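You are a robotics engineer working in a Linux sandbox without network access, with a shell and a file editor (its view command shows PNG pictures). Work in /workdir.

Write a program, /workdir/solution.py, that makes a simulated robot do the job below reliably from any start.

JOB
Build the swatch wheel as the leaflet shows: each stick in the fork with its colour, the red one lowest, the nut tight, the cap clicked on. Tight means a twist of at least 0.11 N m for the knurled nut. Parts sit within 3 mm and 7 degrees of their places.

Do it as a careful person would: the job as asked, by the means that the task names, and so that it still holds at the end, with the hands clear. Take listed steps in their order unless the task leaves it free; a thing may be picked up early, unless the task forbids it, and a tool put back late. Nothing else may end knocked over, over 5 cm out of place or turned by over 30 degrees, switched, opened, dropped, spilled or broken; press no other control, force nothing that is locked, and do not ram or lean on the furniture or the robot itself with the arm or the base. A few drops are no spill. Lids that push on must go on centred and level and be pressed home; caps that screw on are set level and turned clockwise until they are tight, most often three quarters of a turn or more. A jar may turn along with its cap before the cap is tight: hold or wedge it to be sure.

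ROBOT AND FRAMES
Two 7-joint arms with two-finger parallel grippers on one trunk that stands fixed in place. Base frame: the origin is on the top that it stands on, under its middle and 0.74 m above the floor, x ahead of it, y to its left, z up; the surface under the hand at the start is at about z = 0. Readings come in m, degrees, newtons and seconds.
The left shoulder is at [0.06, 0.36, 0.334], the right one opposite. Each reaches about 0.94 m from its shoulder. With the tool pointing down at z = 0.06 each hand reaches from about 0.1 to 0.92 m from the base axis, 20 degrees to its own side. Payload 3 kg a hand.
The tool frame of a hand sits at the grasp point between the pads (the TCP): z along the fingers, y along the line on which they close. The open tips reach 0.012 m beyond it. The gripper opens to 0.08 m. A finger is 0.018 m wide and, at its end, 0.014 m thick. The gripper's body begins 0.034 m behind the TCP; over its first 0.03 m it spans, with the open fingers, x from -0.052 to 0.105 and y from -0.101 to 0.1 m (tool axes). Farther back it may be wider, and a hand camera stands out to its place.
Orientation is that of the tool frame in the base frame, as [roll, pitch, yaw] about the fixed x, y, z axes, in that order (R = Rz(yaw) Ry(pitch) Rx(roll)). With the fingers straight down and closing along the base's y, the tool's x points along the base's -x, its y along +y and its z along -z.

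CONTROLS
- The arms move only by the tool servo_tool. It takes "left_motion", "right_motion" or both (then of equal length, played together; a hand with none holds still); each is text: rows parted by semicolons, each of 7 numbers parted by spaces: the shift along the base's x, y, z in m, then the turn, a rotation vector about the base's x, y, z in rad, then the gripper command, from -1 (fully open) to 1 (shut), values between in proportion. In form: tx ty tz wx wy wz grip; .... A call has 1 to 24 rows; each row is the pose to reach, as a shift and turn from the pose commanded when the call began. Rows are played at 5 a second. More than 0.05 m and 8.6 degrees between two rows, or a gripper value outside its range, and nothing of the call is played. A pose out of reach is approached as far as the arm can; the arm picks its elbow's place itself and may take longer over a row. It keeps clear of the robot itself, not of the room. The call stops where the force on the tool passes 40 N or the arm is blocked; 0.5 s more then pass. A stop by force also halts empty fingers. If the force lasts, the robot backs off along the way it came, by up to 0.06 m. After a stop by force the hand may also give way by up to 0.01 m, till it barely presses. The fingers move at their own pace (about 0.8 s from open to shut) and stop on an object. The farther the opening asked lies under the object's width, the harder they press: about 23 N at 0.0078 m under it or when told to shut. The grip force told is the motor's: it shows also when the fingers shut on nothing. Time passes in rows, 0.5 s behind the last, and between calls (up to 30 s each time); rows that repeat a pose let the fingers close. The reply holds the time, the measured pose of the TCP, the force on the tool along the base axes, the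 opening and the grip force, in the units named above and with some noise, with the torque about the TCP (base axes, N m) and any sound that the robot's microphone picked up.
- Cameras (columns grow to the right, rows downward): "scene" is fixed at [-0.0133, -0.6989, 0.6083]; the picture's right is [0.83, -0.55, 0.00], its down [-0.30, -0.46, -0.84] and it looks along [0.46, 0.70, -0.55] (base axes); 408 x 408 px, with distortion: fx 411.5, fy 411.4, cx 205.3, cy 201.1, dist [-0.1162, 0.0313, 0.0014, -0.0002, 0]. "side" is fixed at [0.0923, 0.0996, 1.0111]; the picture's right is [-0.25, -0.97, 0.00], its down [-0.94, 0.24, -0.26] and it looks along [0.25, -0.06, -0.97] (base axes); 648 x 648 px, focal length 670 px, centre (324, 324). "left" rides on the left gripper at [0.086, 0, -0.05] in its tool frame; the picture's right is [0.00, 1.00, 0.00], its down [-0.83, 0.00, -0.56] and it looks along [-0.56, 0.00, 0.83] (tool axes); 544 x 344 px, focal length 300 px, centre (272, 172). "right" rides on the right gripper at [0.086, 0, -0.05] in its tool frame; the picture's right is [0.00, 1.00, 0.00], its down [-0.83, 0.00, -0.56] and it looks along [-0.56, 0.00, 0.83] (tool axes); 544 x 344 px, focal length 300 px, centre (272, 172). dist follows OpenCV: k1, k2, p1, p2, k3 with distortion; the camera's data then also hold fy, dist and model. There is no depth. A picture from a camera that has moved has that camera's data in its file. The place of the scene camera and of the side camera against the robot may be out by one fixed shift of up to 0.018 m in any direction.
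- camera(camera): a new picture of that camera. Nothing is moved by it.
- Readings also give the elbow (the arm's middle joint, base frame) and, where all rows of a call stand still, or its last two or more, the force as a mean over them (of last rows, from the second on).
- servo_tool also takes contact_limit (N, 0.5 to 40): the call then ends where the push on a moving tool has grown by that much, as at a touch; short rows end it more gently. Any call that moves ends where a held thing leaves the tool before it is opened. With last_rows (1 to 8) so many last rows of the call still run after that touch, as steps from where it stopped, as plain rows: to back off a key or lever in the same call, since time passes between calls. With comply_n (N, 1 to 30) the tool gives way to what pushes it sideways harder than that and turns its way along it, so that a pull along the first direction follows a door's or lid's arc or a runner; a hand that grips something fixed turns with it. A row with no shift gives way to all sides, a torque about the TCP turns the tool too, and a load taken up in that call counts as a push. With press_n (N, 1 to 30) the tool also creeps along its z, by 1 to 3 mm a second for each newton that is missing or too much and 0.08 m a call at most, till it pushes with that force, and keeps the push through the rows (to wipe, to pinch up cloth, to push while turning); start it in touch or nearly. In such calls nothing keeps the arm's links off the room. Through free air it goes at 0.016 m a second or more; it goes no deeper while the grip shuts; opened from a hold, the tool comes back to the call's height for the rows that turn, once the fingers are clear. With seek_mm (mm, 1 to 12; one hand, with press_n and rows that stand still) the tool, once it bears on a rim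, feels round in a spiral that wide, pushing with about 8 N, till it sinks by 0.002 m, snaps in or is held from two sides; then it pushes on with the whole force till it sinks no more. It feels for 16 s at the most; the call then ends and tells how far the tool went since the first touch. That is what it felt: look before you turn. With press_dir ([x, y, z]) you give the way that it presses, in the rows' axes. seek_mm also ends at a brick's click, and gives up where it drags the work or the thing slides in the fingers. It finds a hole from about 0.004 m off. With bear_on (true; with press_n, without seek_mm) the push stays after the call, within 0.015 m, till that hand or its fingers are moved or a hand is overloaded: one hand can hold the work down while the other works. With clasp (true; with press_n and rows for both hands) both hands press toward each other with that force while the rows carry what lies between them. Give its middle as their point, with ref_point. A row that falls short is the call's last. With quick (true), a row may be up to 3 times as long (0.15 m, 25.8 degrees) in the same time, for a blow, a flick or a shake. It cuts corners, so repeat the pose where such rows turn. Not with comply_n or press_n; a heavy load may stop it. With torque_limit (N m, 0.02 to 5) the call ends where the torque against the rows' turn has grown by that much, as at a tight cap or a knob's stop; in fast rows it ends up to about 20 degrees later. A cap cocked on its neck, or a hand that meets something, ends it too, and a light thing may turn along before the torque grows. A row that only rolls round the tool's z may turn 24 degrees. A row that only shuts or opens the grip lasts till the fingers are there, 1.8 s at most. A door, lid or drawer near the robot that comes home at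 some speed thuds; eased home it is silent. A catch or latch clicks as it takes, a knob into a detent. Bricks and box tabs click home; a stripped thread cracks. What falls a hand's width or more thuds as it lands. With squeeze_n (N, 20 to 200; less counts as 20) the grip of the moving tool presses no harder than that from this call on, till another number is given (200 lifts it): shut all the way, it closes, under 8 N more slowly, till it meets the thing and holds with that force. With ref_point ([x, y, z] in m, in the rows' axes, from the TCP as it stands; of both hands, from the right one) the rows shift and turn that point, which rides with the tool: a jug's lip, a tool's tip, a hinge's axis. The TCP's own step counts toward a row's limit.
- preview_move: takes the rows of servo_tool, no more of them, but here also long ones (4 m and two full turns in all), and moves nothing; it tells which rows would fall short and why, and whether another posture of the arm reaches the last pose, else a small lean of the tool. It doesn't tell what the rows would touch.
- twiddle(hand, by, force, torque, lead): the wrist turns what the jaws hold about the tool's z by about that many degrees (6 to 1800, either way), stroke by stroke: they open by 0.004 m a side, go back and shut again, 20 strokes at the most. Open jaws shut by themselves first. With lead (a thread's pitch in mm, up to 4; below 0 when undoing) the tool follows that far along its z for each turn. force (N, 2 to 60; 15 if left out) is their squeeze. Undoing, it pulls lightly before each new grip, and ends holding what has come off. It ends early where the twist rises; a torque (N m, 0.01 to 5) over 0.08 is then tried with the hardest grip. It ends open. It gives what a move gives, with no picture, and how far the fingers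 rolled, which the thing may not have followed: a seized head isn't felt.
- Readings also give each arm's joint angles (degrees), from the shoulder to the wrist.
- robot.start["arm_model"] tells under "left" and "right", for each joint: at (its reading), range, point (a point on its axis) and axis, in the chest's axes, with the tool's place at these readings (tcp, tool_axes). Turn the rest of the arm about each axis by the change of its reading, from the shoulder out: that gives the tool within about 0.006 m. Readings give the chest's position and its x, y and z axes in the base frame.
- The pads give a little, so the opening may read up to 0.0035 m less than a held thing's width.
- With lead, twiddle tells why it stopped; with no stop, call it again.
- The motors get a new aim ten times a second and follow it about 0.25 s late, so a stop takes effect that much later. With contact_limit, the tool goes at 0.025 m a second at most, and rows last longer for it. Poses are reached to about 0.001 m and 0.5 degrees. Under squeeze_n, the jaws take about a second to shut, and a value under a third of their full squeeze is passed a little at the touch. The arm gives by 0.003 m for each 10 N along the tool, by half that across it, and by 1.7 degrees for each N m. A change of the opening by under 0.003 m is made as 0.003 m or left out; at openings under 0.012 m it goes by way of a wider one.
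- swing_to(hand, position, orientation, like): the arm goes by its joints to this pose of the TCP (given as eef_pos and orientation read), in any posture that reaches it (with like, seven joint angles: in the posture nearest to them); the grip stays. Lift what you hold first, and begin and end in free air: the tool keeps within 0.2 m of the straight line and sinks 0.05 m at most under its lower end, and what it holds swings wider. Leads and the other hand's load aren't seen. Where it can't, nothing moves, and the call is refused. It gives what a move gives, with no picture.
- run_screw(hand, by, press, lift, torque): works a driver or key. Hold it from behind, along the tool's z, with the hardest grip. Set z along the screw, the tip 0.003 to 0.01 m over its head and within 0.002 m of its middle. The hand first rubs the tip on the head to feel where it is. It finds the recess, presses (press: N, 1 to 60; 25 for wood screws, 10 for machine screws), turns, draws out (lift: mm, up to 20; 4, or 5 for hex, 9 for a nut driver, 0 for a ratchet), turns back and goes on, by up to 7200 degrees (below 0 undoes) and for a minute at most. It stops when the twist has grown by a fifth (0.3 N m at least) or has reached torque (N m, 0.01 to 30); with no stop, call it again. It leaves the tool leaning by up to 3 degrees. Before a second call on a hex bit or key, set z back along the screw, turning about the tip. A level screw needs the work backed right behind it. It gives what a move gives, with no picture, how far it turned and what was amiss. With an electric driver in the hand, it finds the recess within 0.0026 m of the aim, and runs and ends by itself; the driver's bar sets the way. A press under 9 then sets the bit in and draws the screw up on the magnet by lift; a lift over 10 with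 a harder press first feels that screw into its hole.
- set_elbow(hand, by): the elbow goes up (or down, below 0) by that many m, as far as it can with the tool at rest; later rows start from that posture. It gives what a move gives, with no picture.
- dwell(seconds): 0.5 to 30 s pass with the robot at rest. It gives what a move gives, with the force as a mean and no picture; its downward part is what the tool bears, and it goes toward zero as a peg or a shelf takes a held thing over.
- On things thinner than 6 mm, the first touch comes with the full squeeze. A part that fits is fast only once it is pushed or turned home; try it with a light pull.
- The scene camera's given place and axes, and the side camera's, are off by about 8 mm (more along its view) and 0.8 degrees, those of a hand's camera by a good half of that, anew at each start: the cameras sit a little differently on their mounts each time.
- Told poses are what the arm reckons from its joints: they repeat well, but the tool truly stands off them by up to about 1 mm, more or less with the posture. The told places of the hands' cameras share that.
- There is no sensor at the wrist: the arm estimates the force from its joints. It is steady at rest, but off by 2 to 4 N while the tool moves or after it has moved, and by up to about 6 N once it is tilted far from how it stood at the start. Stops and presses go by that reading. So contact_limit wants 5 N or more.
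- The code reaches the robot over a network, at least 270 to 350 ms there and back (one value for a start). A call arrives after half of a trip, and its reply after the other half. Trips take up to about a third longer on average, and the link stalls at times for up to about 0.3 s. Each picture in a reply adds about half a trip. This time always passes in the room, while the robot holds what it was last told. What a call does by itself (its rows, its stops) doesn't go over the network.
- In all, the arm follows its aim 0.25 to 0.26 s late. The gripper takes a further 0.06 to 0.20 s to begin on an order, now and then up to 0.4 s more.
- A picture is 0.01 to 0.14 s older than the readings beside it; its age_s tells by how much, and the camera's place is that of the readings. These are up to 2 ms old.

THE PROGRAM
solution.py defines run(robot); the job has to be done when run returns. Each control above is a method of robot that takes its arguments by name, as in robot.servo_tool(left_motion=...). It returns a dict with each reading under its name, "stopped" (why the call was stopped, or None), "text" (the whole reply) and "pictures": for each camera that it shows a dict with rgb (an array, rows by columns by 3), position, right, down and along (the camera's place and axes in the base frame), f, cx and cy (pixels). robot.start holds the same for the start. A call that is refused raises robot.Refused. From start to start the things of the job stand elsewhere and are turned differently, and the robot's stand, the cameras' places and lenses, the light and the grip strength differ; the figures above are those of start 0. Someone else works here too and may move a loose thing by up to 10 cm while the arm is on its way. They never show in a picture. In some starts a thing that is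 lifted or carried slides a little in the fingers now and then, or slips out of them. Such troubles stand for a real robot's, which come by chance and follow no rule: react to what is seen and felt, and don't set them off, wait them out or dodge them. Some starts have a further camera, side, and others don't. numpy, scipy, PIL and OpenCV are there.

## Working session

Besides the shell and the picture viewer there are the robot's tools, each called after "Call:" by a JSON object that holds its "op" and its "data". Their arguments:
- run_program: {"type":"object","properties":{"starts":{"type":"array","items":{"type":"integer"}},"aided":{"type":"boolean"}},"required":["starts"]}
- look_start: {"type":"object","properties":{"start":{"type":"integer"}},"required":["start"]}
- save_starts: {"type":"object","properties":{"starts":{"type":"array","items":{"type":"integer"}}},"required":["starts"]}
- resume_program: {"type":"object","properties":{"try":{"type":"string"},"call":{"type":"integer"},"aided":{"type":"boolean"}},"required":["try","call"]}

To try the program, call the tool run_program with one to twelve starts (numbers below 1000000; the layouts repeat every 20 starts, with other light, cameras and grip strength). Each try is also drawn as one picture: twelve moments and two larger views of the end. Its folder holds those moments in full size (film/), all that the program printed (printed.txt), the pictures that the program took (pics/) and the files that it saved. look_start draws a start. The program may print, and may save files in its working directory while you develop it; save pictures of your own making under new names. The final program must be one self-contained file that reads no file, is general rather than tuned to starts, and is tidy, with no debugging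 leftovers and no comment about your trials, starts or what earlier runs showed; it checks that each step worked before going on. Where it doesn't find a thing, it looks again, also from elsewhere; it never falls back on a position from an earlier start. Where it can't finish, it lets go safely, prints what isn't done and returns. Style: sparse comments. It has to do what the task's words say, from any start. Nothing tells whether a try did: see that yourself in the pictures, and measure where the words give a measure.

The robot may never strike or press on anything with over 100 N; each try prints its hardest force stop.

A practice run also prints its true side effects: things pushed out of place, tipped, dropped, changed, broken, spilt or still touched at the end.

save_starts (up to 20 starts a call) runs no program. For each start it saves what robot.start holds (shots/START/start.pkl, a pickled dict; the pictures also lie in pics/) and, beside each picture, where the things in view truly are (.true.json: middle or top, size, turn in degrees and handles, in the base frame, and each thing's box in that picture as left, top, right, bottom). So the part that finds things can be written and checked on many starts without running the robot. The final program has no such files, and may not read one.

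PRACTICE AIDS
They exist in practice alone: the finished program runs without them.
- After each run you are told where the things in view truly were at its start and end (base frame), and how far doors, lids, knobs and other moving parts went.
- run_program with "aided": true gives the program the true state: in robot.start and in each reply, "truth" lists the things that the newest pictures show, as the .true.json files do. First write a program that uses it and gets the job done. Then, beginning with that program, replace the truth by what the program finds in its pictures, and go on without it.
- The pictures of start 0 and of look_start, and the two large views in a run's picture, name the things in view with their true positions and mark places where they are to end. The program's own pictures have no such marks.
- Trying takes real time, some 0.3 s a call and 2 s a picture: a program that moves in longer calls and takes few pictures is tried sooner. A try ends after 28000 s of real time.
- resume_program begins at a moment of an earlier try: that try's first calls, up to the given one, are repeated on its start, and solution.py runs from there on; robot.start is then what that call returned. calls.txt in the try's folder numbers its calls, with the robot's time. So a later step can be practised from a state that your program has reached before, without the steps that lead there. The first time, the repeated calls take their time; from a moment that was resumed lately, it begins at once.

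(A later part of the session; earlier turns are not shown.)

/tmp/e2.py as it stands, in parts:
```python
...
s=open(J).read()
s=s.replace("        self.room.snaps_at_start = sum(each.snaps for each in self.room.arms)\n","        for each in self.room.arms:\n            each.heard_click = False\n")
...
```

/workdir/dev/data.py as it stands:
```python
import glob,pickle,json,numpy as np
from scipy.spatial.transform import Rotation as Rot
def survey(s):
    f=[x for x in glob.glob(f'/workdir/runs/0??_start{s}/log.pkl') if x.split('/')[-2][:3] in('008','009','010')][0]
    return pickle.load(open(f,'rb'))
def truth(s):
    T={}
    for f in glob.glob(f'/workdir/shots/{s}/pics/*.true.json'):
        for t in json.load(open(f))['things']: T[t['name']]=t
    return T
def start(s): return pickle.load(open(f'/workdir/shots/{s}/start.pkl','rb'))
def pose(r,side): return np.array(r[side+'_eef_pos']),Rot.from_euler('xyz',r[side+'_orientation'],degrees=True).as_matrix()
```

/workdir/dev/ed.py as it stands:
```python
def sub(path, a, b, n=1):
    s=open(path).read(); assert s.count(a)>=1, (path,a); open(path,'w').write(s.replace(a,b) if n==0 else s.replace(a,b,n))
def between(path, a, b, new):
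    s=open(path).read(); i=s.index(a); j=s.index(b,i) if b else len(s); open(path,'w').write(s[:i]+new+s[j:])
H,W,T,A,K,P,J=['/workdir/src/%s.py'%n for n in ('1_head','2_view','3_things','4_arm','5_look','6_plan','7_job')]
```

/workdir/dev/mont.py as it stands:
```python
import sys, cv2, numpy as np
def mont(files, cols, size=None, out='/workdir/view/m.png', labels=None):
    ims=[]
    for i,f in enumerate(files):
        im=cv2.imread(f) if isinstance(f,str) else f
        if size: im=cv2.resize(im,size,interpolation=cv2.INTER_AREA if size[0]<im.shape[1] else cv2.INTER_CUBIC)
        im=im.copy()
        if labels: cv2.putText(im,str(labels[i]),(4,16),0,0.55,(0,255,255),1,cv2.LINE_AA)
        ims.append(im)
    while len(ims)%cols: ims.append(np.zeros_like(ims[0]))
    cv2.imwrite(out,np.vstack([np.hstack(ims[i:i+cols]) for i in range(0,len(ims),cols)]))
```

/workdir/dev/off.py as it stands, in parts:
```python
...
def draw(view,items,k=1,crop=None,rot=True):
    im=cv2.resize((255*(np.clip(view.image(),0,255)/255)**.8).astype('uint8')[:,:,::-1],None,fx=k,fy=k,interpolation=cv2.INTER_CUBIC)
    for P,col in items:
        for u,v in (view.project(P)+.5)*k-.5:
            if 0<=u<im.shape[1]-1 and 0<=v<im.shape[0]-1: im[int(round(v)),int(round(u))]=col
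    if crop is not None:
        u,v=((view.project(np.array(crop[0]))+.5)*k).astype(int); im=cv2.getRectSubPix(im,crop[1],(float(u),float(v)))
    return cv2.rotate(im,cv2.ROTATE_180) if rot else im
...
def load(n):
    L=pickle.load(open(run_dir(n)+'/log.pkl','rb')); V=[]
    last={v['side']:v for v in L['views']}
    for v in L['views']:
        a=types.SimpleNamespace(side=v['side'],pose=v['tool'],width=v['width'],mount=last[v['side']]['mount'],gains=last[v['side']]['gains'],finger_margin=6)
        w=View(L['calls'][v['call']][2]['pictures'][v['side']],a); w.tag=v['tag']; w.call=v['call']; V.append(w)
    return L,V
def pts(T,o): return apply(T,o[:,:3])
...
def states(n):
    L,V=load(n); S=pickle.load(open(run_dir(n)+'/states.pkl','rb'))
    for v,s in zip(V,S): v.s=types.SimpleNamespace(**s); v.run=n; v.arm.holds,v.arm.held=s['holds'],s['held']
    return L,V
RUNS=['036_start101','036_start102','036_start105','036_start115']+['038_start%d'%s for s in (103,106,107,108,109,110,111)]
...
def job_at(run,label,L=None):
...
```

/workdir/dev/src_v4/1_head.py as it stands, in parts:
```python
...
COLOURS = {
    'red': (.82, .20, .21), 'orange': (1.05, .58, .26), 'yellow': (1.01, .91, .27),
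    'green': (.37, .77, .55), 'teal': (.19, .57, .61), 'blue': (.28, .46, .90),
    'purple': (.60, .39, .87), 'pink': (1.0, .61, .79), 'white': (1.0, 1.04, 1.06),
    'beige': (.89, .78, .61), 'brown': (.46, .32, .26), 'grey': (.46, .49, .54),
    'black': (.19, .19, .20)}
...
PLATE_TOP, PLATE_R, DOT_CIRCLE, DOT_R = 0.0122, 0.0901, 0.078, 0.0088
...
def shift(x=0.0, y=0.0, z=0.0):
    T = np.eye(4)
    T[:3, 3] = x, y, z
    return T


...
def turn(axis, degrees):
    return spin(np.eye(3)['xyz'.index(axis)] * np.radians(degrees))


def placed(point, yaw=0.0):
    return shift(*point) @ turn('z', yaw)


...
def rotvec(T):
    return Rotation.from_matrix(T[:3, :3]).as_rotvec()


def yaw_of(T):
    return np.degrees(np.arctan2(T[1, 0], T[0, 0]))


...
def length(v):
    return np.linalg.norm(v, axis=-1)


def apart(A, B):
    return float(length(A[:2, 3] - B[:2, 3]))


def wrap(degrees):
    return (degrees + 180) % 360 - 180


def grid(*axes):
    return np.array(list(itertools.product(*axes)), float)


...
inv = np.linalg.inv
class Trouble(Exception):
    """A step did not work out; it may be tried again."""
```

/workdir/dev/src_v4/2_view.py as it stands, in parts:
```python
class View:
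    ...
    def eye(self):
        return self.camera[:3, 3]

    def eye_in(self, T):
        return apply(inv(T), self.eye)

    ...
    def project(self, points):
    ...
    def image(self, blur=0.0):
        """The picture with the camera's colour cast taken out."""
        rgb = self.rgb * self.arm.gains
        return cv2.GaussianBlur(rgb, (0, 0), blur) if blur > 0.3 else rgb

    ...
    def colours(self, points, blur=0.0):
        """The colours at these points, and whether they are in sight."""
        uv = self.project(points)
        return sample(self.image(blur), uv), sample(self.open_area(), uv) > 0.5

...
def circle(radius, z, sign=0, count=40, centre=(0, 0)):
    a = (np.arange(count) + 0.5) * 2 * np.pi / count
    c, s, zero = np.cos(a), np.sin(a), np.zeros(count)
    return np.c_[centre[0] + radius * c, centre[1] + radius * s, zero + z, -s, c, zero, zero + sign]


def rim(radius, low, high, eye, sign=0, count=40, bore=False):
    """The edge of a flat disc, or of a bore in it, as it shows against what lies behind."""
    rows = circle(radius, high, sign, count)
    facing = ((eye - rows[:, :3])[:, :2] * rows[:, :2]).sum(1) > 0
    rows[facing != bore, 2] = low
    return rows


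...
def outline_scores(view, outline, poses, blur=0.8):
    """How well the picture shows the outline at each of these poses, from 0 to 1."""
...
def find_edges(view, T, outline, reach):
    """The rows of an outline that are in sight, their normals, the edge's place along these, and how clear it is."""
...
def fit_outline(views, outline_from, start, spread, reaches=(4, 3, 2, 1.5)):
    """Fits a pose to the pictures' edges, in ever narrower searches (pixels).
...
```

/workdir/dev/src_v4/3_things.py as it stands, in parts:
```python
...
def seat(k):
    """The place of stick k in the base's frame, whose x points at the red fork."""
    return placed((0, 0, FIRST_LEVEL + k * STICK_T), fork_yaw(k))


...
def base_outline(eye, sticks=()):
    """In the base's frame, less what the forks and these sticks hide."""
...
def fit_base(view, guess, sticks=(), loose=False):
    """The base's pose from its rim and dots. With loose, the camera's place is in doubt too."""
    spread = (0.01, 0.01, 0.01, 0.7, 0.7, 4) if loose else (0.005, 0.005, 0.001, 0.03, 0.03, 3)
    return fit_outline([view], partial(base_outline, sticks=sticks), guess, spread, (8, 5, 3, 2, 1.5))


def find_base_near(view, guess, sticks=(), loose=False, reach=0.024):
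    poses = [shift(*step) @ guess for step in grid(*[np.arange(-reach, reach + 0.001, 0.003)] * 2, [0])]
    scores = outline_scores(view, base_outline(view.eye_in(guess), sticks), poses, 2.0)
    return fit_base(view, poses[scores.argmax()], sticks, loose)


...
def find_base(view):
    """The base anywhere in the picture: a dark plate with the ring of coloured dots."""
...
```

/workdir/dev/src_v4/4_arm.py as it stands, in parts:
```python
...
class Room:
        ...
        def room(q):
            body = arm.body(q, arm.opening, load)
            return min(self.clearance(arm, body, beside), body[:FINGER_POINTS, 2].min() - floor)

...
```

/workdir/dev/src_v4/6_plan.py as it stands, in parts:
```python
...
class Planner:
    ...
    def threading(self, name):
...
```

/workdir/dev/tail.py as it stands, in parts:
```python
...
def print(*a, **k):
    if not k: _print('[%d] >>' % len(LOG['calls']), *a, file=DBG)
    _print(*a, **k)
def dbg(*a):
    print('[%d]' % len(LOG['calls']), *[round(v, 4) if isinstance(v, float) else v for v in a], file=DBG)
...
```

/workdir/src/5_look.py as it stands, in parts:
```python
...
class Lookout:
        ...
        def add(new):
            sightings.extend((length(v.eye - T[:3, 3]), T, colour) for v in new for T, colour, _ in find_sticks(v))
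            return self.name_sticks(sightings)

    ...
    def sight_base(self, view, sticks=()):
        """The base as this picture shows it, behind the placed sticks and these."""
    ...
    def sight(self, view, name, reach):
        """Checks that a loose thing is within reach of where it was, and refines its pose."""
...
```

Call:
{"op": "run_program", "data": {"starts": [104,108,109]}}

```text
start 104: the program ran to its end; ended at 1271 s after 647 calls; force stops 0; side effects: none; picture: runs/039_start104/film.png
truly, at the start (base frame, m): hub collar middle [0.193, -0.135, 0.006], turned 107.0 degrees; red display stick middle [0.314, 0.178, 0.018], turned -16.0 degrees; orange display stick middle [0.284, -0.283, 0.018], turned 33.0 degrees; yellow display stick middle [0.341, 0.271, 0.018], turned -16.0 degrees; green display stick middle [0.296, 0.117, 0.018], turned -16.0 degrees; teal display stick middle [0.319, -0.336, 0.018], turned 33.0 degrees; blue display stick middle [0.323, 0.209, 0.018], turned -16.0 degrees; purple display stick middle [0.267, -0.256, 0.018], turned 33.0 degrees; pink display stick middle [0.354, -0.39, 0.018], turned 33.0 degrees; white display stick middle [0.305, 0.148, 0.018], turned -16.0 degrees; beige display stick middle [0.301, -0.309, 0.018], turned 33.0 degrees; brown display stick middle [0.332, 0.24, 0.018], turned -16.0 degrees; grey display stick middle [0.287, 0.086, 0.018], turned -16.0 degrees; black display stick middle [0.336, -0.363, 0.018], turned 33.0 degrees; hub washer middle [0.114, -0.025, 0.004], turned -163.0 degrees; knurled nut middle [0.452, -0.068, 0.006], turned 48.0 degrees
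truly, at the end (base frame, m): hub collar middle [0.32, -0.05, 0.018], turned 86.0 degrees; red display stick middle [0.265, -0.05, 0.026], turned 180.0 degrees; orange display stick middle [0.27, -0.025, 0.028], turned 153.0 degrees; yellow display stick middle [0.288, -0.004, 0.03], turned 125.0 degrees; green display stick middle [0.313, 0.005, 0.032], turned 97.0 degrees; teal display stick middle [0.339, 0.002, 0.034], turned 70.0 degrees; blue display stick middle [0.362, -0.013, 0.037], turned 42.0 degrees; purple display stick middle [0.375, -0.037, 0.039], turned 14.0 degrees; pink display stick middle [0.373, -0.064, 0.041], turned -14.0 degrees; white display stick middle [0.361, -0.087, 0.043], turned -41.0 degrees; beige display stick middle [0.34, -0.102, 0.045], turned -69.0 degrees; brown display stick middle [0.314, -0.105, 0.047], turned -97.0 degrees; grey display stick middle [0.288, -0.096, 0.049], turned -124.0 degrees; black display stick middle [0.271, -0.076, 0.051], turned -152.0 degrees; hub washer middle [0.32, -0.05, 0.053], turned -53.0 degrees; knurled nut middle [0.32, -0.05, 0.065], turned 48.0 degrees
The swatch wheel is built.
calls 647 views 165 cpu 85

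start 108: the program ran to its end; ended at 1399 s after 686 calls; force stops 0; side effects: none; picture: runs/039_start108/film.png
truly, at the start (base frame, m): hub collar middle [0.171, 0.263, 0.006], turned -121.0 degrees; red display stick middle [0.336, 0.183, 0.018], turned 14.0 degrees; orange display stick middle [0.442, -0.264, 0.018], turned 29.0 degrees; yellow display stick middle [0.313, 0.276, 0.018], turned 14.0 degrees; green display stick middle [0.351, 0.121, 0.018], turned 14.0 degrees; teal display stick middle [0.473, -0.32, 0.018], turned 29.0 degrees; blue display stick middle [0.329, 0.214, 0.018], turned 14.0 degrees; purple display stick middle [0.426, -0.236, 0.018], turned 29.0 degrees; pink display stick middle [0.504, -0.376, 0.018], turned 29.0 degrees; white display stick middle [0.344, 0.152, 0.018], turned 14.0 degrees; beige display stick middle [0.457, -0.292, 0.018], turned 29.0 degrees; brown display stick middle [0.321, 0.245, 0.018], turned 14.0 degrees; grey display stick middle [0.359, 0.09, 0.018], turned 14.0 degrees; black display stick middle [0.488, -0.348, 0.018], turned 29.0 degrees; hub washer middle [0.455, 0.395, 0.004], turned -67.0 degrees; knurled nut middle [0.12, -0.241, 0.006], turned 142.0 degrees
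truly, at the end (base frame, m): hub collar middle [0.369, -0.05, 0.018], turned -79.0 degrees; red display stick middle [0.313, -0.05, 0.026], turned -180.0 degrees; orange display stick middle [0.32, -0.025, 0.028], turned 152.0 degrees; yellow display stick middle [0.337, -0.005, 0.03], turned 125.0 degrees; green display stick middle [0.362, 0.005, 0.032], turned 98.0 degrees; teal display stick middle [0.388, 0.002, 0.034], turned 70.0 degrees; blue display stick middle [0.41, -0.013, 0.037], turned 42.0 degrees; purple display stick middle [0.423, -0.036, 0.039], turned 14.0 degrees; pink display stick middle [0.422, -0.063, 0.041], turned -14.0 degrees; white display stick middle [0.411, -0.086, 0.043], turned -41.0 degrees; beige display stick middle [0.389, -0.102, 0.045], turned -69.0 degrees; brown display stick middle [0.363, -0.105, 0.047], turned -96.0 degrees; grey display stick middle [0.338, -0.096, 0.049], turned -124.0 degrees; black display stick middle [0.32, -0.076, 0.051], turned -152.0 degrees; hub washer middle [0.369, -0.05, 0.053], turned -67.0 degrees; knurled nut middle [0.369, -0.05, 0.065], turned 53.0 degrees
Setback: the base is not where it was
The swatch wheel is built.
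calls 686 views 164 cpu 95

start 109: the program ran to its end; ended at 1253 s after 622 calls; force stops 0; side effects: none; picture: runs/039_start109/film.png
truly, at the start (base frame, m): hub collar middle [0.274, 0.086, 0.006], turned 69.0 degrees; red display stick middle [0.415, 0.181, 0.018], turned 13.0 degrees; orange display stick middle [0.3, -0.264, 0.018], turned -1.0 degrees; yellow display stick middle [0.394, 0.274, 0.018], turned 13.0 degrees; green display stick middle [0.43, 0.118, 0.018], turned 13.0 degrees; teal display stick middle [0.299, -0.328, 0.018], turned -1.0 degrees; blue display stick middle [0.408, 0.212, 0.018], turned 13.0 degrees; purple display stick middle [0.301, -0.232, 0.018], turned -1.0 degrees; pink display stick middle [0.298, -0.392, 0.018], turned -1.0 degrees; white display stick middle [0.422, 0.15, 0.018], turned 13.0 degrees; beige display stick middle [0.3, -0.296, 0.018], turned -1.0 degrees; brown display stick middle [0.401, 0.243, 0.018], turned 13.0 degrees; grey display stick middle [0.437, 0.087, 0.018], turned 13.0 degrees; black display stick middle [0.298, -0.36, 0.018], turned -1.0 degrees; hub washer middle [0.292, 0.195, 0.004], turned -16.0 degrees; knurled nut middle [0.48, -0.27, 0.006], turned 149.0 degrees
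truly, at the end (base frame, m): hub collar middle [0.32, -0.1, 0.018], turned 69.0 degrees; red display stick middle [0.264, -0.101, 0.026], turned -180.0 degrees; orange display stick middle [0.271, -0.075, 0.028], turned 152.0 degrees; yellow display stick middle [0.288, -0.054, 0.03], turned 125.0 degrees; green display stick middle [0.313, -0.045, 0.032], turned 97.0 degrees; teal display stick middle [0.339, -0.048, 0.034], turned 69.0 degrees; blue display stick middle [0.362, -0.063, 0.037], turned 41.0 degrees; purple display stick middle [0.374, -0.088, 0.039], turned 14.0 degrees; pink display stick middle [0.374, -0.114, 0.041], turned -14.0 degrees; white display stick middle [0.361, -0.137, 0.043], turned -42.0 degrees; beige display stick middle [0.34, -0.152, 0.045], turned -69.0 degrees; brown display stick middle [0.312, -0.155, 0.047], turned -97.0 degrees; grey display stick middle [0.288, -0.145, 0.049], turned -125.0 degrees; black display stick middle [0.27, -0.126, 0.051], turned -153.0 degrees; hub washer middle [0.32, -0.1, 0.053], turned -114.0 degrees; knurled nut middle [0.32, -0.1, 0.065], turned -121.0 degrees
Setback: the cap cannot be reached
Setback: the cap cannot be reached
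Setback: the cap cannot be reached
Setback: the cap cannot be reached
Setback: the cap cannot be reached
Setback: the cap cannot be reached
Setback: the cap cannot be reached
Setback: the cap cannot be reached
Setback: the cap cannot be reached
Setback: the cap cannot be reached
Not done: fit the cap, click the cap on.
calls 622 views 160 cpu 82
```

```bash
cd /workdir/dev; cp -r ../src src_v4; python3 summ.py 039 | cut -c1-220; grep -n "examine\|search found\|found" ../runs/039_start109/dbg.txt | cut -c1-260 | head -8; grep -n -B8 -A3 "base is not where" ../runs/039_start108/dbg.txt | cut -c1-200
```

```text
## 039_start104
496 black seated [1.5 3. 1.4] 0.236 0.5984 0.5984
647 >> The swatch wheel is built.
twiddles 18 ['140.0', '76.0', '22.0', '18.0'] press ['73.6791', '73.7333', '24T', '72.5221']
## 039_start108
464 base [369.85 -50. -0.36] [-0. -0. 0.94] 0.5401
464 >> Setback: the base is not where it was
487 search found grey [ 389.76 -475.87 1. ]
686 >> The swatch wheel is built.
twiddles 18 ['140.0', '94.0', '2.0', '12.0'] press ['73.5282', '73.718', '24T', '72.8347']
## 039_start109
125 >> Setback: the cap cannot be reached
129 search found cap [ 112.37 -451.02 7.68]
132 >> Setback: the cap cannot be reached
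136 search found cap [ 112.58 -450.65 7.67]
139 >> Setback: the cap cannot be reached
461 black seated [0. 0. 0.] 0.0304 0.5648 0.5648
473 held washer [ 1.03 -0.08 0.62] [-0. 0.07 0. ] 0.8049 [ 0.87 -0.06 0.75] [-0.06 0.36 0. ] 0.7927 3.9165 SLID
578 >> Setback: the cap cannot be reached
581 search found cap [ 112.34 -450.86 7.67]
584 >> Setback: the cap cannot be reached
588 search found cap [ 112.48 -451.28 7.67]
591 >> Setback: the cap cannot be reached
595 search found cap [ 112.37 -451.11 7.68]
598 >> Setback: the cap cannot be reached
602 search found cap [ 112.4 -450.89 7.68]
605 >> Setback: the cap cannot be reached
609 search found cap [ 112.4 -451.37 7.67]
612 >> Setback: the cap cannot be reached
616 search found cap [ 112.51 -451.18 7.67]
619 >> Setback: the cap cannot be reached
622 >> Not done: fit the cap, click the cap on.
twiddles 18 ['140.0', '127.0', '2.0', '1.0'] press []
124:[91] found 0 collar [274.  86.  -0.] washer [292. 196.  -0.] nut [ 480. -269.   -0.] cap [ 113. -452.    8.] beige [ 244. -295.   17.] teal [ 243. -327.   17.] blue [354. 199.  17.] red [361. 168.  17.] black [ 242. -359.   17.] orange [ 244. -263.   17.] 
182:[125] examine cap (array([ 112.46, -451.22,    7.75]), array([ 0.97, -0.25, -0.  ])) [0.92 0.61 0.47]
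188:[129] search found cap [ 112.37 -451.02    7.68]
192:[132] examine cap (array([ 112.13, -451.08,    7.62]), array([ 0.97, -0.25, -0.  ])) [0.92 0.64 0.47]
198:[136] search found cap [ 112.58 -450.65    7.67]
202:[139] examine cap (array([ 112.47, -451.03,    7.71]), array([ 0.97, -0.25, -0.  ])) [0.93 0.63 0.48]
882:[581] search found cap [ 112.34 -450.86    7.67]
886:[584] examine cap (array([ 112.4 , -451.15,    7.66]), array([ 0.97, -0.25, -0.  ])) [0.92 0.65 0.47]
656-[459]   r [194.   90.8  12.4] w 0.0098 F [ 0.6 -0.1  4.9] q [ 72.6  27.4   0.6 140.1  -1.3  12.4  74.5] 
657-[460]   r [194.2  89.6  31. ] w 0.0098 F [ 0.4 -1.7 -1.1] q [ 72.4  24.1   0.7 141.3  -1.2  14.6  74.3] 
658-[461]   r [194.6  90.2 110.8] w 0.0098 F [ 0.2 -1.1 -0.2] q [ 71.8  11.    1.5 143.3  -0.7  25.6  73.9] 
659-[462]   r [350.2 -83.5 126.5] w 0.0098 F [1.  2.4 1.8] q [  36.6   -0.3    7.   156.4   -0.3   23.7 -194.4] 
660-[463]   r [350.2 -83.5 126.5] w 0.0098 F [1.  2.4 1.8] q [  36.6   -0.3    7.   156.4   -0.3   23.8 -194.4] 
661-[464] view 111 thread_stick
662-[464] held grey [-0.18 -0.03 -0.03] [ 0.05 -0.03  0.1 ] 0.9826 [-0.17 -0.03 -0.03] [ 0.2  -0.31  0.07] 0.9835 0.6815 
663-[464] base [369.85 -50.    -0.36] [-0.   -0.    0.94] 0.5401
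664:[464] >> Setback: the base is not where it was
665-[465]   r [ 495.3 -250.7  421. ] w 0.0098 F [1.3 1.8 0.5] q [  12.4  -20.     1.8  126.6   -0.5   73.5 -127.1] 
666-[466]   r [ 279.2 -420.3  699.9] w 0.0098 F [ 0.9 -2.1  1.2] q [-14.2 -39.8  -0.3  97.   -0.5 122.7 -60. ] 
667-[467]   l [346.7  49.4 411.9] w 0.0161 F [ 1.9 -0.8  1.9] q [ 37.4  -9.9   0.7 116.8  18.2  97.3  36.4] 
```

```bash
cd /workdir/dev; cat > t38.py <<'EOF'
from off import *
L,V=load('039_start108'); job=job_at('039_start108','grey',L); room=job.room; v=V[111]
o=base_outline(v.eye_in(room.base),room.seats)
a=draw(v,[(pts(room.base,o),(0,0,255))],1.5)
L2,V2=load('039_start109'); idx=[i for i,w in enumerate(V2) if 114<w.call<132]; print(idx)
mont([a]+[draw(V2[i],[],1.5) for i in idx[:3]],2,None,'/workdir/view/a.png')
EOF
python3 t38.py; grep -h "^\[[0-9]*\] base" ../runs/039*/dbg.txt | awk '{print $NF}' | sort -n | head -12 | xargs
```

```text
[31, 32, 33]
0.5401 0.7545 0.7623 0.7763 0.7862 0.7939 0.8197 0.8307 0.8328 0.8449 0.8515 0.8537
```

View /workdir/view/a.png

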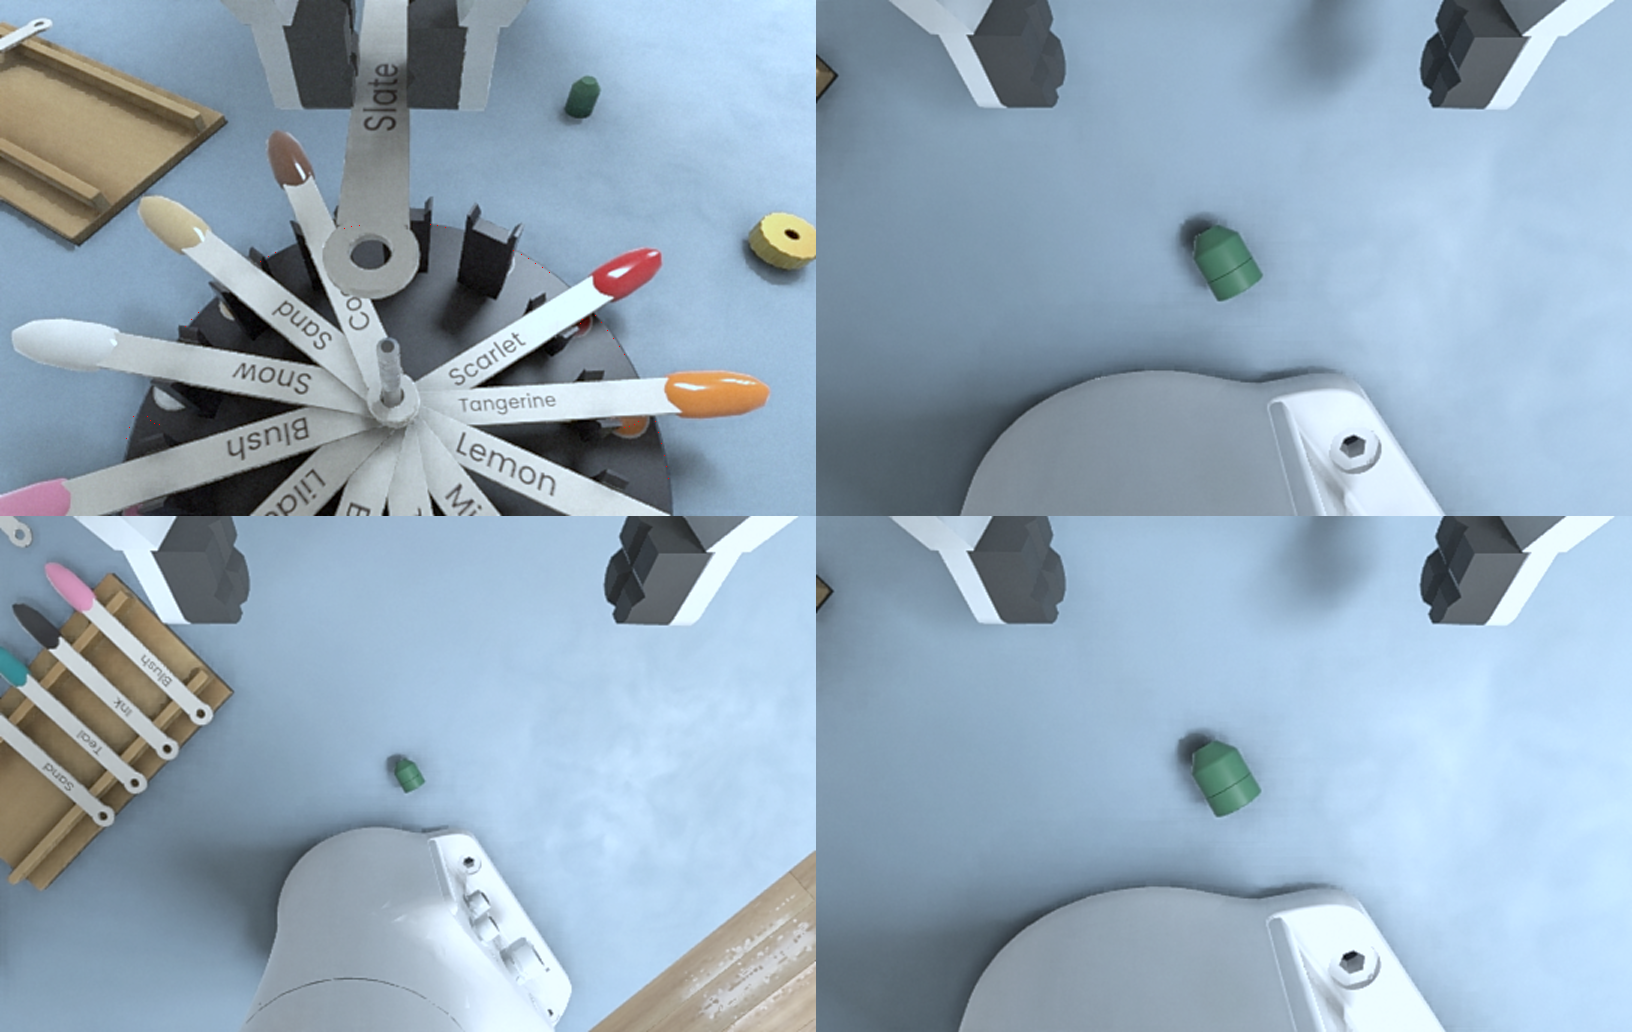

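```bash
cd /workdir/dev; cat > t38.py <<'EOF'
from off import *
L,V=load('039_start108'); job=job_at('039_start108','grey',L); room=job.room; v=V[111]
grey=inv(room.base)@v.tool@inv(job.planner.threading('grey').grasp.pose)
S=room.seats+[grey]
b,sh=fit_base(v,room.base,S); print(b[:3,3]*1e3,yaw_of(b),sh, yaw_of(room.base),room.base[:3,3])
o,n,t,tr=find_edges(v,room.base,base_outline(v.eye_in(room.base),S),2)
uv=v.project(pts(room.base,o)); off=t-(uv*n).sum(1); rimp=o[:,6]<0
print(rimp.sum(),(~rimp).sum(),tr[rimp].mean(),tr[~rimp].mean(),(abs(off[rimp])<.9).mean(),(abs(off[~rimp])<.9).mean())
im=cv2.resize((255*(np.clip(v.image(),0,255)/255)**.6).astype('uint8')[:,:,::-1],None,fx=3,fy=3,interpolation=cv2.INTER_CUBIC)
for p,o_,w in zip(uv,off,tr): cv2.circle(im,tuple(((p+.5)*3).astype(int)),2,(0,255,0) if w>.5 and abs(o_)<.9 else (0,0,255),-1)
cv2.imwrite('/workdir/view/a.png',cv2.rotate(im,cv2.ROTATE_180)[300:,100:1500])
EOF
python3 t38.py
```

```text
Traceback (most recent call last):
  File "/workdir/dev/t38.py", line 3, in <module>
    grey=inv(room.base)@v.tool@inv(job.planner.threading('grey').grasp.pose)
                                   ^^^^^^^^^^^^^^^^^^^^^^^^^^^^^^^^^^^
AttributeError: 'NoneType' object has no attribute 'grasp'
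```

View /workdir/view/a.png

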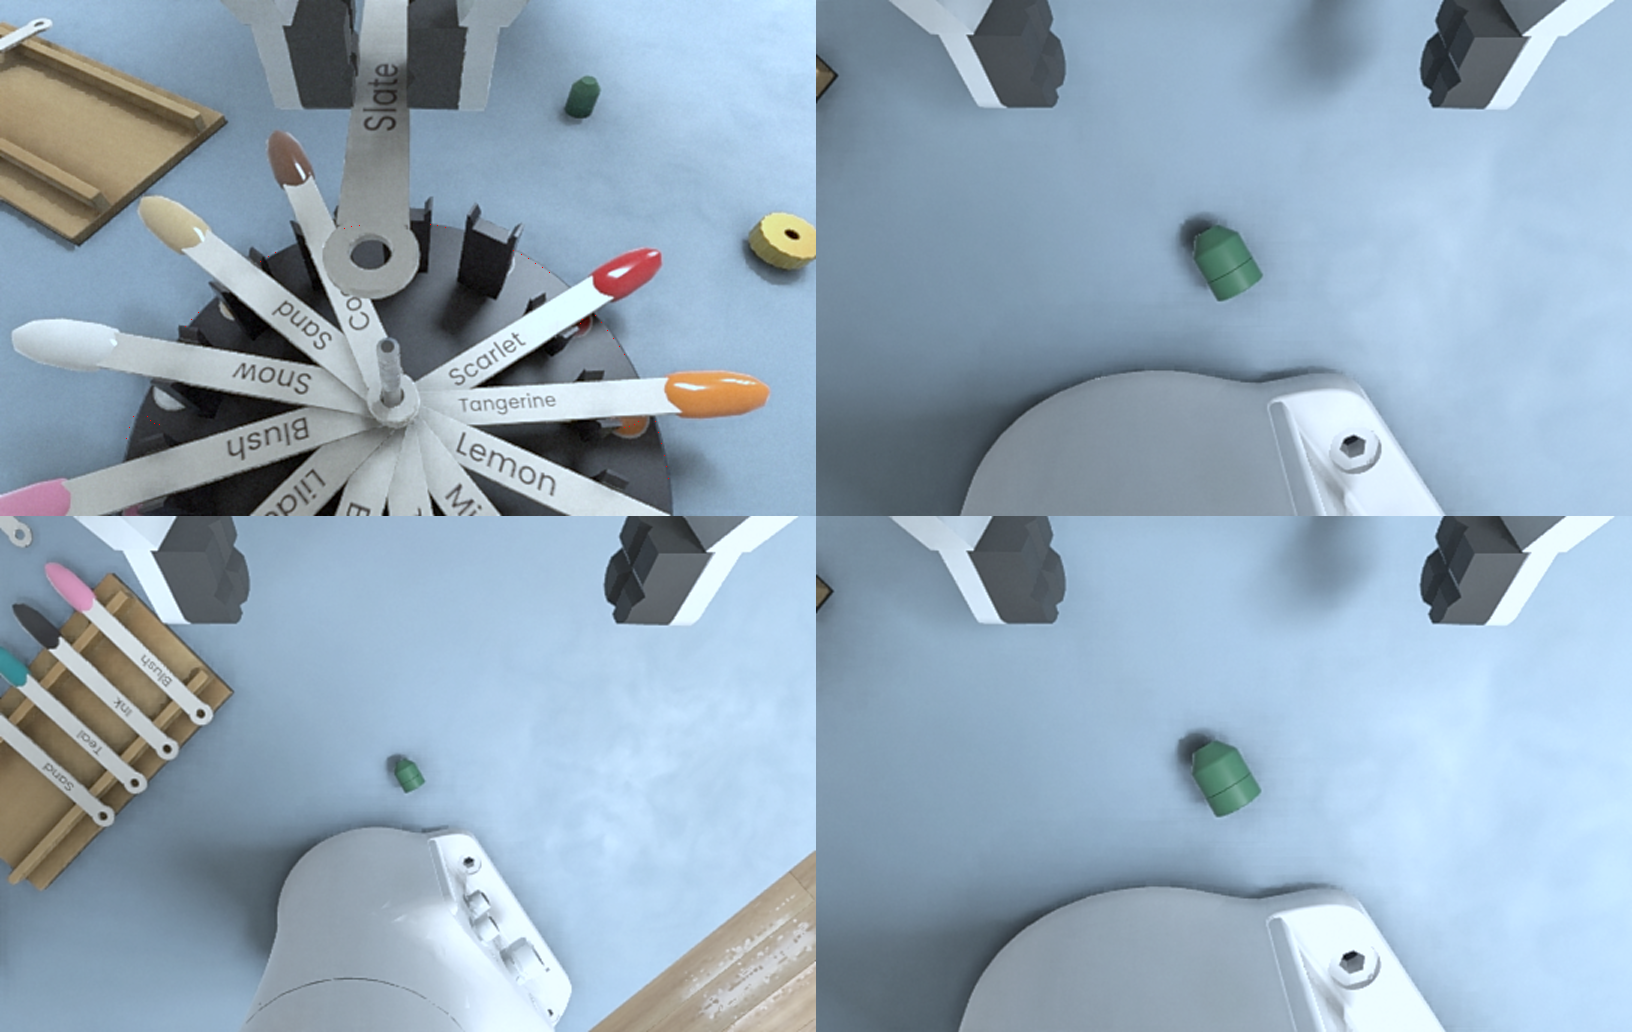

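```bash
cd /workdir/dev; grep "PLAN grey\|STEP grey\|STEP ready grey" ../runs/039_start108/dbg.txt | cut -c1-120; sed -i "s/grey=inv(room.base)@v.tool@inv(job.planner.threading('grey').grasp.pose)/grey=inv(room.base)@v.tool@inv(stick_grasp(.04,0,False,True).pose); print(desc(job.planner.fitting('grey')),room.stack,room.loose['grey'][:3,3])/" t38.py; python3 t38.py
```

```text
[90] ==== STEP ready grey
[433] ==== STEP grey
[433] PLAN grey right 0.6 lean 0 [60.  0.  8.] False [ 56.11  18.13  -0.02 128.8   -0.08  33.    42.04] [ 71.1   11.49  
[451] PLAN grey right 1.5 lean 0 [40.  0. 12.] True [ 73.31  10.74  -0.   143.33  -0.01  25.94  73.42] [  43.62   -0.3  
[487] PLAN grey right 3.67 lean 0 [40.  0. 12.] True [ -12.93   -6.02   -0.02  167.27   -0.02   18.76 -102.95] [  43.94 
None 11 [0.31 0.08 0.02]
[369.85 -50.    -0.36] -175.9312933442283 0.5400551830564392 -176.87514246994226 [ 0.37 -0.05  0.  ]
29 10 0.8976533304772476 0.3619264121321614 0.3448275862068966 0.7
```

View /workdir/view/a.png

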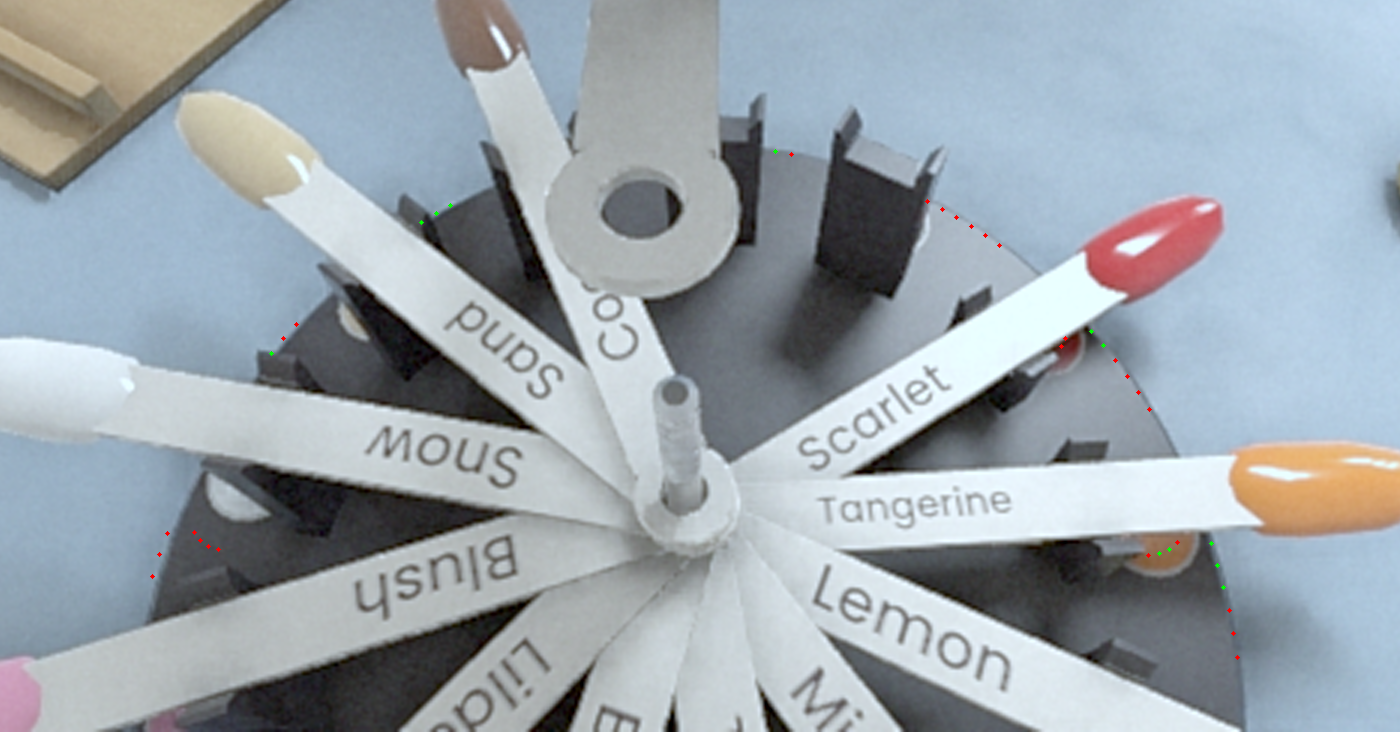

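```bash
cd /workdir/dev; python3 - <<'EOF'
import glob,re,numpy as np
for f in sorted(glob.glob('/workdir/runs/03[689]_*/dbg.txt')):
    y=[float(re.findall(r'\[([^\]]*)\]',l)[2].split()[2]) for l in open(f) if re.match(r'\[\d+\] base ',l)]
    print(f.split('/')[-2],' '.join('%d'%round(v*10) for v in np.cumsum(y)[:36]))
EOF
```

```text
036_start101 0 0 0 0 0 0 0 0 0 1 0 0 1 0 0 0 0 0 -1 0 0 0 0 1 0 1 0 0 -1 0 0 0 0 0 0 1
036_start102 0 0 1 1 1 0 0 0 1 0 0 1 1 1 -1 0 1 0 0 0 2 2 0 1 0 0 0 0 0 0 0 0 0 0 1 1
036_start105 2 2 2 2 0 1 1 2 1 1 1 1 2 2 2 1 3 1 1 1 0 3 1 -1 1 1 0 1 0 0 0 0 2 2 0 1
036_start115 0 0 0 1 1 1 0 1 1 1 1 1 1 1 0 1 0 1 1 1 0 1 1 0 0 0 -1 -1 0 1 0 0 0 0 0 1
038_start103 0 0 0 -2 -2 -2 -2 -2 -3 -2 -2 -1 -1 5 3 -2 -2 -2 -1 -1 -1 1 0 0 0 -1 -2 -2 -3 -2 0 0 -2 -2 -2 -3
038_start104 0 0 -2 -2 -2 -3 -3 -3 -2 -2 -2 -2 -2 -1 -1
038_start106 0 0 -1 -1 -1 -1 -1 0 0 0 0 1 1 1 1 1 1 0 0 1 0 0 -1 0 0 0 0 0 0 0 0 0 0 0 0 0
038_start107 0 0 1 0 0 0 1 1 1 1 1 1 1 1 0 1 1 1 1 0 1 2 -1 0 0 1 0 0 0 0 1 1 2 2 2 2
038_start108 -2 -2 -2 -2 -2 -3 -2 -3 -3 -3 -3 -3 -4 -3 -4 -3 -3 -3 -4 -3 -3 -3 -3 -1 -1 -2 -3 -2 -2
038_start109 2 1 1 1 0 2 1 1 1 2 2 2 2 1 1 2 2 2 2 0 0 0 0 1 0 1 1 2 1 2 3 2 2 3 3 3
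038_start110 -2 -2 -1 -1 -1 -2 -2 -1 -2 -2 -1 -1 -1 -1 -1 0 -1 -2 -2 -2 -2 -1 -2 0 0 0 0 0 -1 0 0 1 -2 -3 -3 -2
038_start111 2 2 2 -1 -1 1 1 0 0 2 2 2 2 0 1 1 2 2 2 0 0 2 2 1 0 1 1 1 2 2 2 0 2 1 1 1
039_start104 0 0 1 1 1 0 0 2 2 1 2 1 2 2 0 2 1 2 2 1 27 27 0 -1 1 1 31 0 -1 -1 0 -1 -1 -1 0 0
039_start108 0 -1 -1 -1 -2 -1 1 1 0 -1 -1 -1 -1 -1 0 0 0 -1 -1 -1 0 0 26 30 39 38 38 37 37 39 39 38 39 38 39 39
039_start109 0 -1 0 1 -1 -1 0 -1 0 0 1 0 0 0 0 0 0 0 0 0 -1 0 1 0 0 0 -1 -2 0 0 0 0 1 0 0 0
```

```bash
cd /workdir/dev; python3 - <<'EOF'
from ed import *
between(K,"        base, share = fit_base(view, room.base, sticks)","    def sight(self",'''        spread, yaw = (0.003, 0.003, 0.001, 0.03, 0.03, 0.12), yaw_of(room.base)
        base, share = fit_outline([view], partial(base_outline, sticks=sticks), room.base, spread, (5, 3, 2, 1.5))
        if share < 0.75:
            moved, moved_share = find_base_near(view, room.base, sticks)
            dbg('base moved?', share, moved_share)
            if moved_share > share + 0.12:
                base, share, yaw = moved, moved_share, yaw_of(moved)
        dbg('base', base[:3, 3] * 1e3, np.degrees(rotvec(inv(room.base) @ base)), share)
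        if share < 0.5:
            self.doubted.add('base')
            raise Trouble('the base is not where it was')
        room.base = placed((*base[:2, 3], 0), yaw)
        return base

''')
between(T,"def find_base_near(","def disc_mean",'''def find_base_near(view, guess, sticks=(), loose=False, reach=0.024):
    def best(poses):
        return poses[outline_scores(view, outline, poses, 2.0).argmax()]

    outline = base_outline(view.eye_in(guess), sticks)
    guess = best([shift(*step) @ guess for step in grid(*[np.arange(-reach, reach + 0.001, 0.003)] * 2, [0])])
    return fit_base(view, best([guess @ turn('z', yaw) for yaw in range(-12, 13)]), sticks, loose)


''')
EOF
cat > t39.py <<'EOF'
from off import *
import off
rec=[]
off.dbg=lambda *a: rec.append(a)
rows=[]; rng=np.random.default_rng(1); mv=[]
for r in RUNS:
    L,V=states(r); job=job_at(r,'collar',L); room=job.room; B0=room.base.copy()
    for i,v in enumerate(V):
        first=v.tag.startswith(('thread_stick','put_on_pin')) and v.tool[2,3]>.105
        if not(first or v.tag.startswith('leave_pin')): continue
        room.stack=v.s.stack; room.base=B0.copy(); step=[n for n,s in L['snaps'].items() if s[1]<=i][-1]
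        extra=[v.tool@v.s.held] if v.s.holds in COLOURS else [B0@seat(room.stack)] if step in COLOURS else []
        rec.clear()
        try: b=job.lookout.sight_base(v,extra)
        except Trouble: print('LOST',r,i); continue
        old,osh=fit_base(v,B0,room.seats+[inv(B0)@T for T in extra])
        rows.append((*((b-B0)[:2,3]*1e3),*((b-old)[:2,3]*1e3),wrap(yaw_of(b)-yaw_of(B0)),wrap(yaw_of(old)-yaw_of(B0)),rec[-1][-1],osh,len(rec)-1))
        if i%4==0:
            d=shift(*rng.uniform(-.012,.012,2))@b@turn('z',rng.uniform(-6,6)); room.base=placed((*d[:2,3],0),yaw_of(d)); rec.clear()
            try: c=job.lookout.sight_base(v,extra); mv.append((apart(b,c)*1e3,abs(wrap(yaw_of(b)-yaw_of(c))),rec[-1][-1],room.stack))
            except Trouble: mv.append((-1,-1,rec[-1][-1],room.stack))
rows=np.array(rows); print(len(rows)); print(np.percentile(rows,[0,1,10,50,90,99,100],0))
mv=np.array(mv); print(len(mv)); print(mv[(mv[:,0]>.4)|(mv[:,0]<0)|(mv[:,1]>.5)])
EOF
time python3 t39.py
```

```text
384
[[-3.73 -1.27 -0.16 -0.2  -0.18 -0.35  0.72  0.38  0.  ]
 [-1.94 -1.17 -0.06 -0.13 -0.17 -0.31  0.82  0.78  0.  ]
 [-1.09 -0.77 -0.01 -0.03 -0.08 -0.19  0.88  0.88  0.  ]
 [-0.09 -0.06  0.   -0.    0.01  0.03  0.96  0.96  0.  ]
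 [ 0.3   0.74  0.03  0.02  0.11  0.18  1.    1.    0.  ]
 [ 1.05  4.19  0.29  0.09  0.2   0.37  1.    1.    0.17]
 [ 1.38  4.67  0.49  2.67  0.31  3.18  1.    1.    1.  ]]
95
[[-1.   -1.    0.24  7.  ]
 [-1.   -1.    0.45 11.  ]
 [-1.   -1.    0.1  13.  ]
 [-1.   -1.    0.07  0.  ]
 [ 0.01  4.41  0.85  7.  ]
 [ 0.09  4.08  0.72  9.  ]
 [ 0.04  3.03  0.52 11.  ]
 [-1.   -1.    0.11 13.  ]
 [-1.   -1.    0.36  8.  ]
 [-1.   -1.    0.42  9.  ]
 [-1.   -1.    0.06 13.  ]
 [-1.   -1.    0.39 11.  ]
 [-1.   -1.    0.19 13.  ]
 [-1.   -1.    0.3  13.  ]
 [ 0.02  1.58  0.95  5.  ]
 [-1.   -1.    0.41 11.  ]
 [-1.   -1.    0.21 13.  ]
 [-1.   -1.    0.31  1.  ]
 [-1.   -1.    0.19  7.  ]
 [-1.   -1.    0.33  9.  ]
 [-1.   -1.    0.18 11.  ]
 [-1.   -1.    0.19 13.  ]
 [-1.   -1.    0.14 11.  ]
 [ 0.03  1.27  0.93  7.  ]
 [-1.   -1.    0.42 11.  ]
 [-1.   -1.    0.41  0.  ]
 [ 0.04  3.26  0.84  9.  ]
 [-1.   -1.    0.36 11.  ]
 [-1.   -1.    0.32 13.  ]
 [-1.   -1.    0.29 13.  ]
 [ 0.13  4.75  0.67  3.  ]
 [-1.   -1.    0.28  5.  ]
 [-1.   -1.    0.12 11.  ]
 [-1.   -1.    0.32 13.  ]
 [-1.   -1.    0.29 13.  ]]
real	0m24.097s
user	0m22.583s
sys	0m1.652s
```

```bash
cd /workdir/dev; python3 - <<'EOF'
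from ed import *
between(T,"def find_base_near(","def disc_mean",'''def find_base_near(view, guess, sticks=(), loose=False, reach=0.024):
    def best(poses, blur):
        outline = base_outline(view.eye_in(guess), sticks)
        return poses[outline_scores(view, outline, poses, blur).argmax()]

    pixel = length(view.eye - guess[:3, 3]) / view.focal[0]
    for span in (reach, 0.004):
        guess = best([shift(*step) @ guess for step in grid(*[np.linspace(-span, span, 41)] * 2, [0])], max(1, span / 25 / pixel))
    return fit_base(view, best([guess @ turn('z', yaw) for yaw in np.arange(-12, 12.1, 0.5)], 1), sticks, loose)


''')
EOF
time python3 t39.py | tail -n +9
```

```text
95
[[-1.   -1.    0.42  7.  ]
 [-1.   -1.    0.46 11.  ]
 [-1.   -1.    0.1  13.  ]
 [-1.   -1.    0.19  0.  ]
 [ 0.09  4.08  0.72  9.  ]
 [ 0.04  3.03  0.52 11.  ]
 [-1.   -1.    0.36  8.  ]
 [-1.   -1.    0.39  9.  ]
 [ 0.1   0.93  0.88 12.  ]
 [-1.   -1.    0.25 13.  ]
 [-1.   -1.    0.38 11.  ]
 [-1.   -1.    0.19 13.  ]
 [ 0.02  1.58  0.95  5.  ]
 [-1.   -1.    0.44 11.  ]
 [-1.   -1.    0.21 13.  ]
 [-1.   -1.    0.19  7.  ]
 [-1.   -1.    0.38  9.  ]
 [-1.   -1.    0.36 11.  ]
 [-1.   -1.    0.19 13.  ]
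 [-1.   -1.    0.41 11.  ]
 [ 0.24  4.76  0.69  1.  ]
 [-1.   -1.    0.41 11.  ]
 [-1.   -1.    0.33 11.  ]
 [-1.   -1.    0.33 13.  ]
 [-1.   -1.    0.36 13.  ]
 [-1.   -1.    0.3   5.  ]
 [-1.   -1.    0.26 11.  ]
 [-1.   -1.    0.31 13.  ]]
real	0m35.194s
user	0m34.655s
sys	0m1.322s
```

```bash
cd /workdir/dev; sed -i 's/rng.uniform(-6,6)/rng.uniform(-.7,.7)/' t39.py; python3 t39.py | tail -n +9; cat > t40.py <<'EOF'
from off import *
rng=np.random.default_rng(0)
for r in ('039_start108','039_start109'):
    L,V=load(r); B=job_at(r,'collar',L).room.base
    for i,v in enumerate(V):
        step=[n for n,s in L['snaps'].items() if s[1]<=i][-1]
        if v.eye[2]>.25 and step in('grey','cap') and v.colours(B[:3,3][None])[1][0]:
            n=11 if step=='grey' else 13; b=find_base(v); out=[]
            for _ in range(4):
                g=shift(*rng.uniform(-.07,.07,2))@B@turn('z',rng.uniform(-10,10)); c,sh=find_base_near(v,g,[seat(k) for k in range(n)],reach=.105); out.append((apart(c,B)*1e3,wrap(yaw_of(c)-yaw_of(B)),sh))
            print(r,i,step,v.eye,None if b is None else (apart(b,B),yaw_of(b)),np.array(out).ravel())
EOF
python3 t40.py
```

```text
95
[[-1.   -1.    0.29 11.  ]
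 [-1.   -1.    0.24 11.  ]]
039_start108 112 grey [0.3  0.05 0.5 ] None [ 23.   -14.04   0.25  18.95  11.91   0.29   0.22   0.06   0.98   9.79 -12.18   0.21]
```

```bash
cd /workdir/dev; python3 - <<'EOF'
from ed import *
between(T,"def find_base_near(","def disc_mean",'''def find_base_near(view, guess, sticks=(), loose=False, reach=0.024):
    """First its place, by the rim alone, then its turn."""
    eye = view.eye_in(guess)
    for span in (reach, reach / 8):
        poses = [shift(*step) @ guess for step in grid(*[np.linspace(-span, span, 41)] * 2, [0])]
        blur = max(1, span / 25 * view.focal[0] / length(eye))
        guess = poses[outline_scores(view, rim(PLATE_R, 0.0006, 0.01, eye, -1, 160), poses, blur).argmax()]
    fits = [fit_base(view, guess @ turn('z', yaw), sticks, loose) for yaw in (0, -3, 3, -6, 6, -9, 9)]
    return max(fits, key=lambda f: f[1] - 0.003 * abs(wrap(yaw_of(f[0]) - yaw_of(guess))))


''')
EOF
python3 t40.py;  sed -i 's/rng.uniform(-.7,.7)/rng.uniform(-6,6)/' t39.py; time python3 t39.py | tail -n +9
```

```text
039_start108 112 grey [0.3  0.05 0.5 ] None [0.21 0.04 0.98 0.22 0.08 0.98 0.21 0.05 0.98 0.21 0.05 0.98]
95
[[ 0.    1.92  0.86  9.  ]
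 [ 0.13  1.07  0.91 12.  ]
 [ 0.02  1.58  0.95  5.  ]
 [ 0.03  1.27  0.93  7.  ]]
real	0m55.976s
user	0m55.451s
sys	0m1.228s
```

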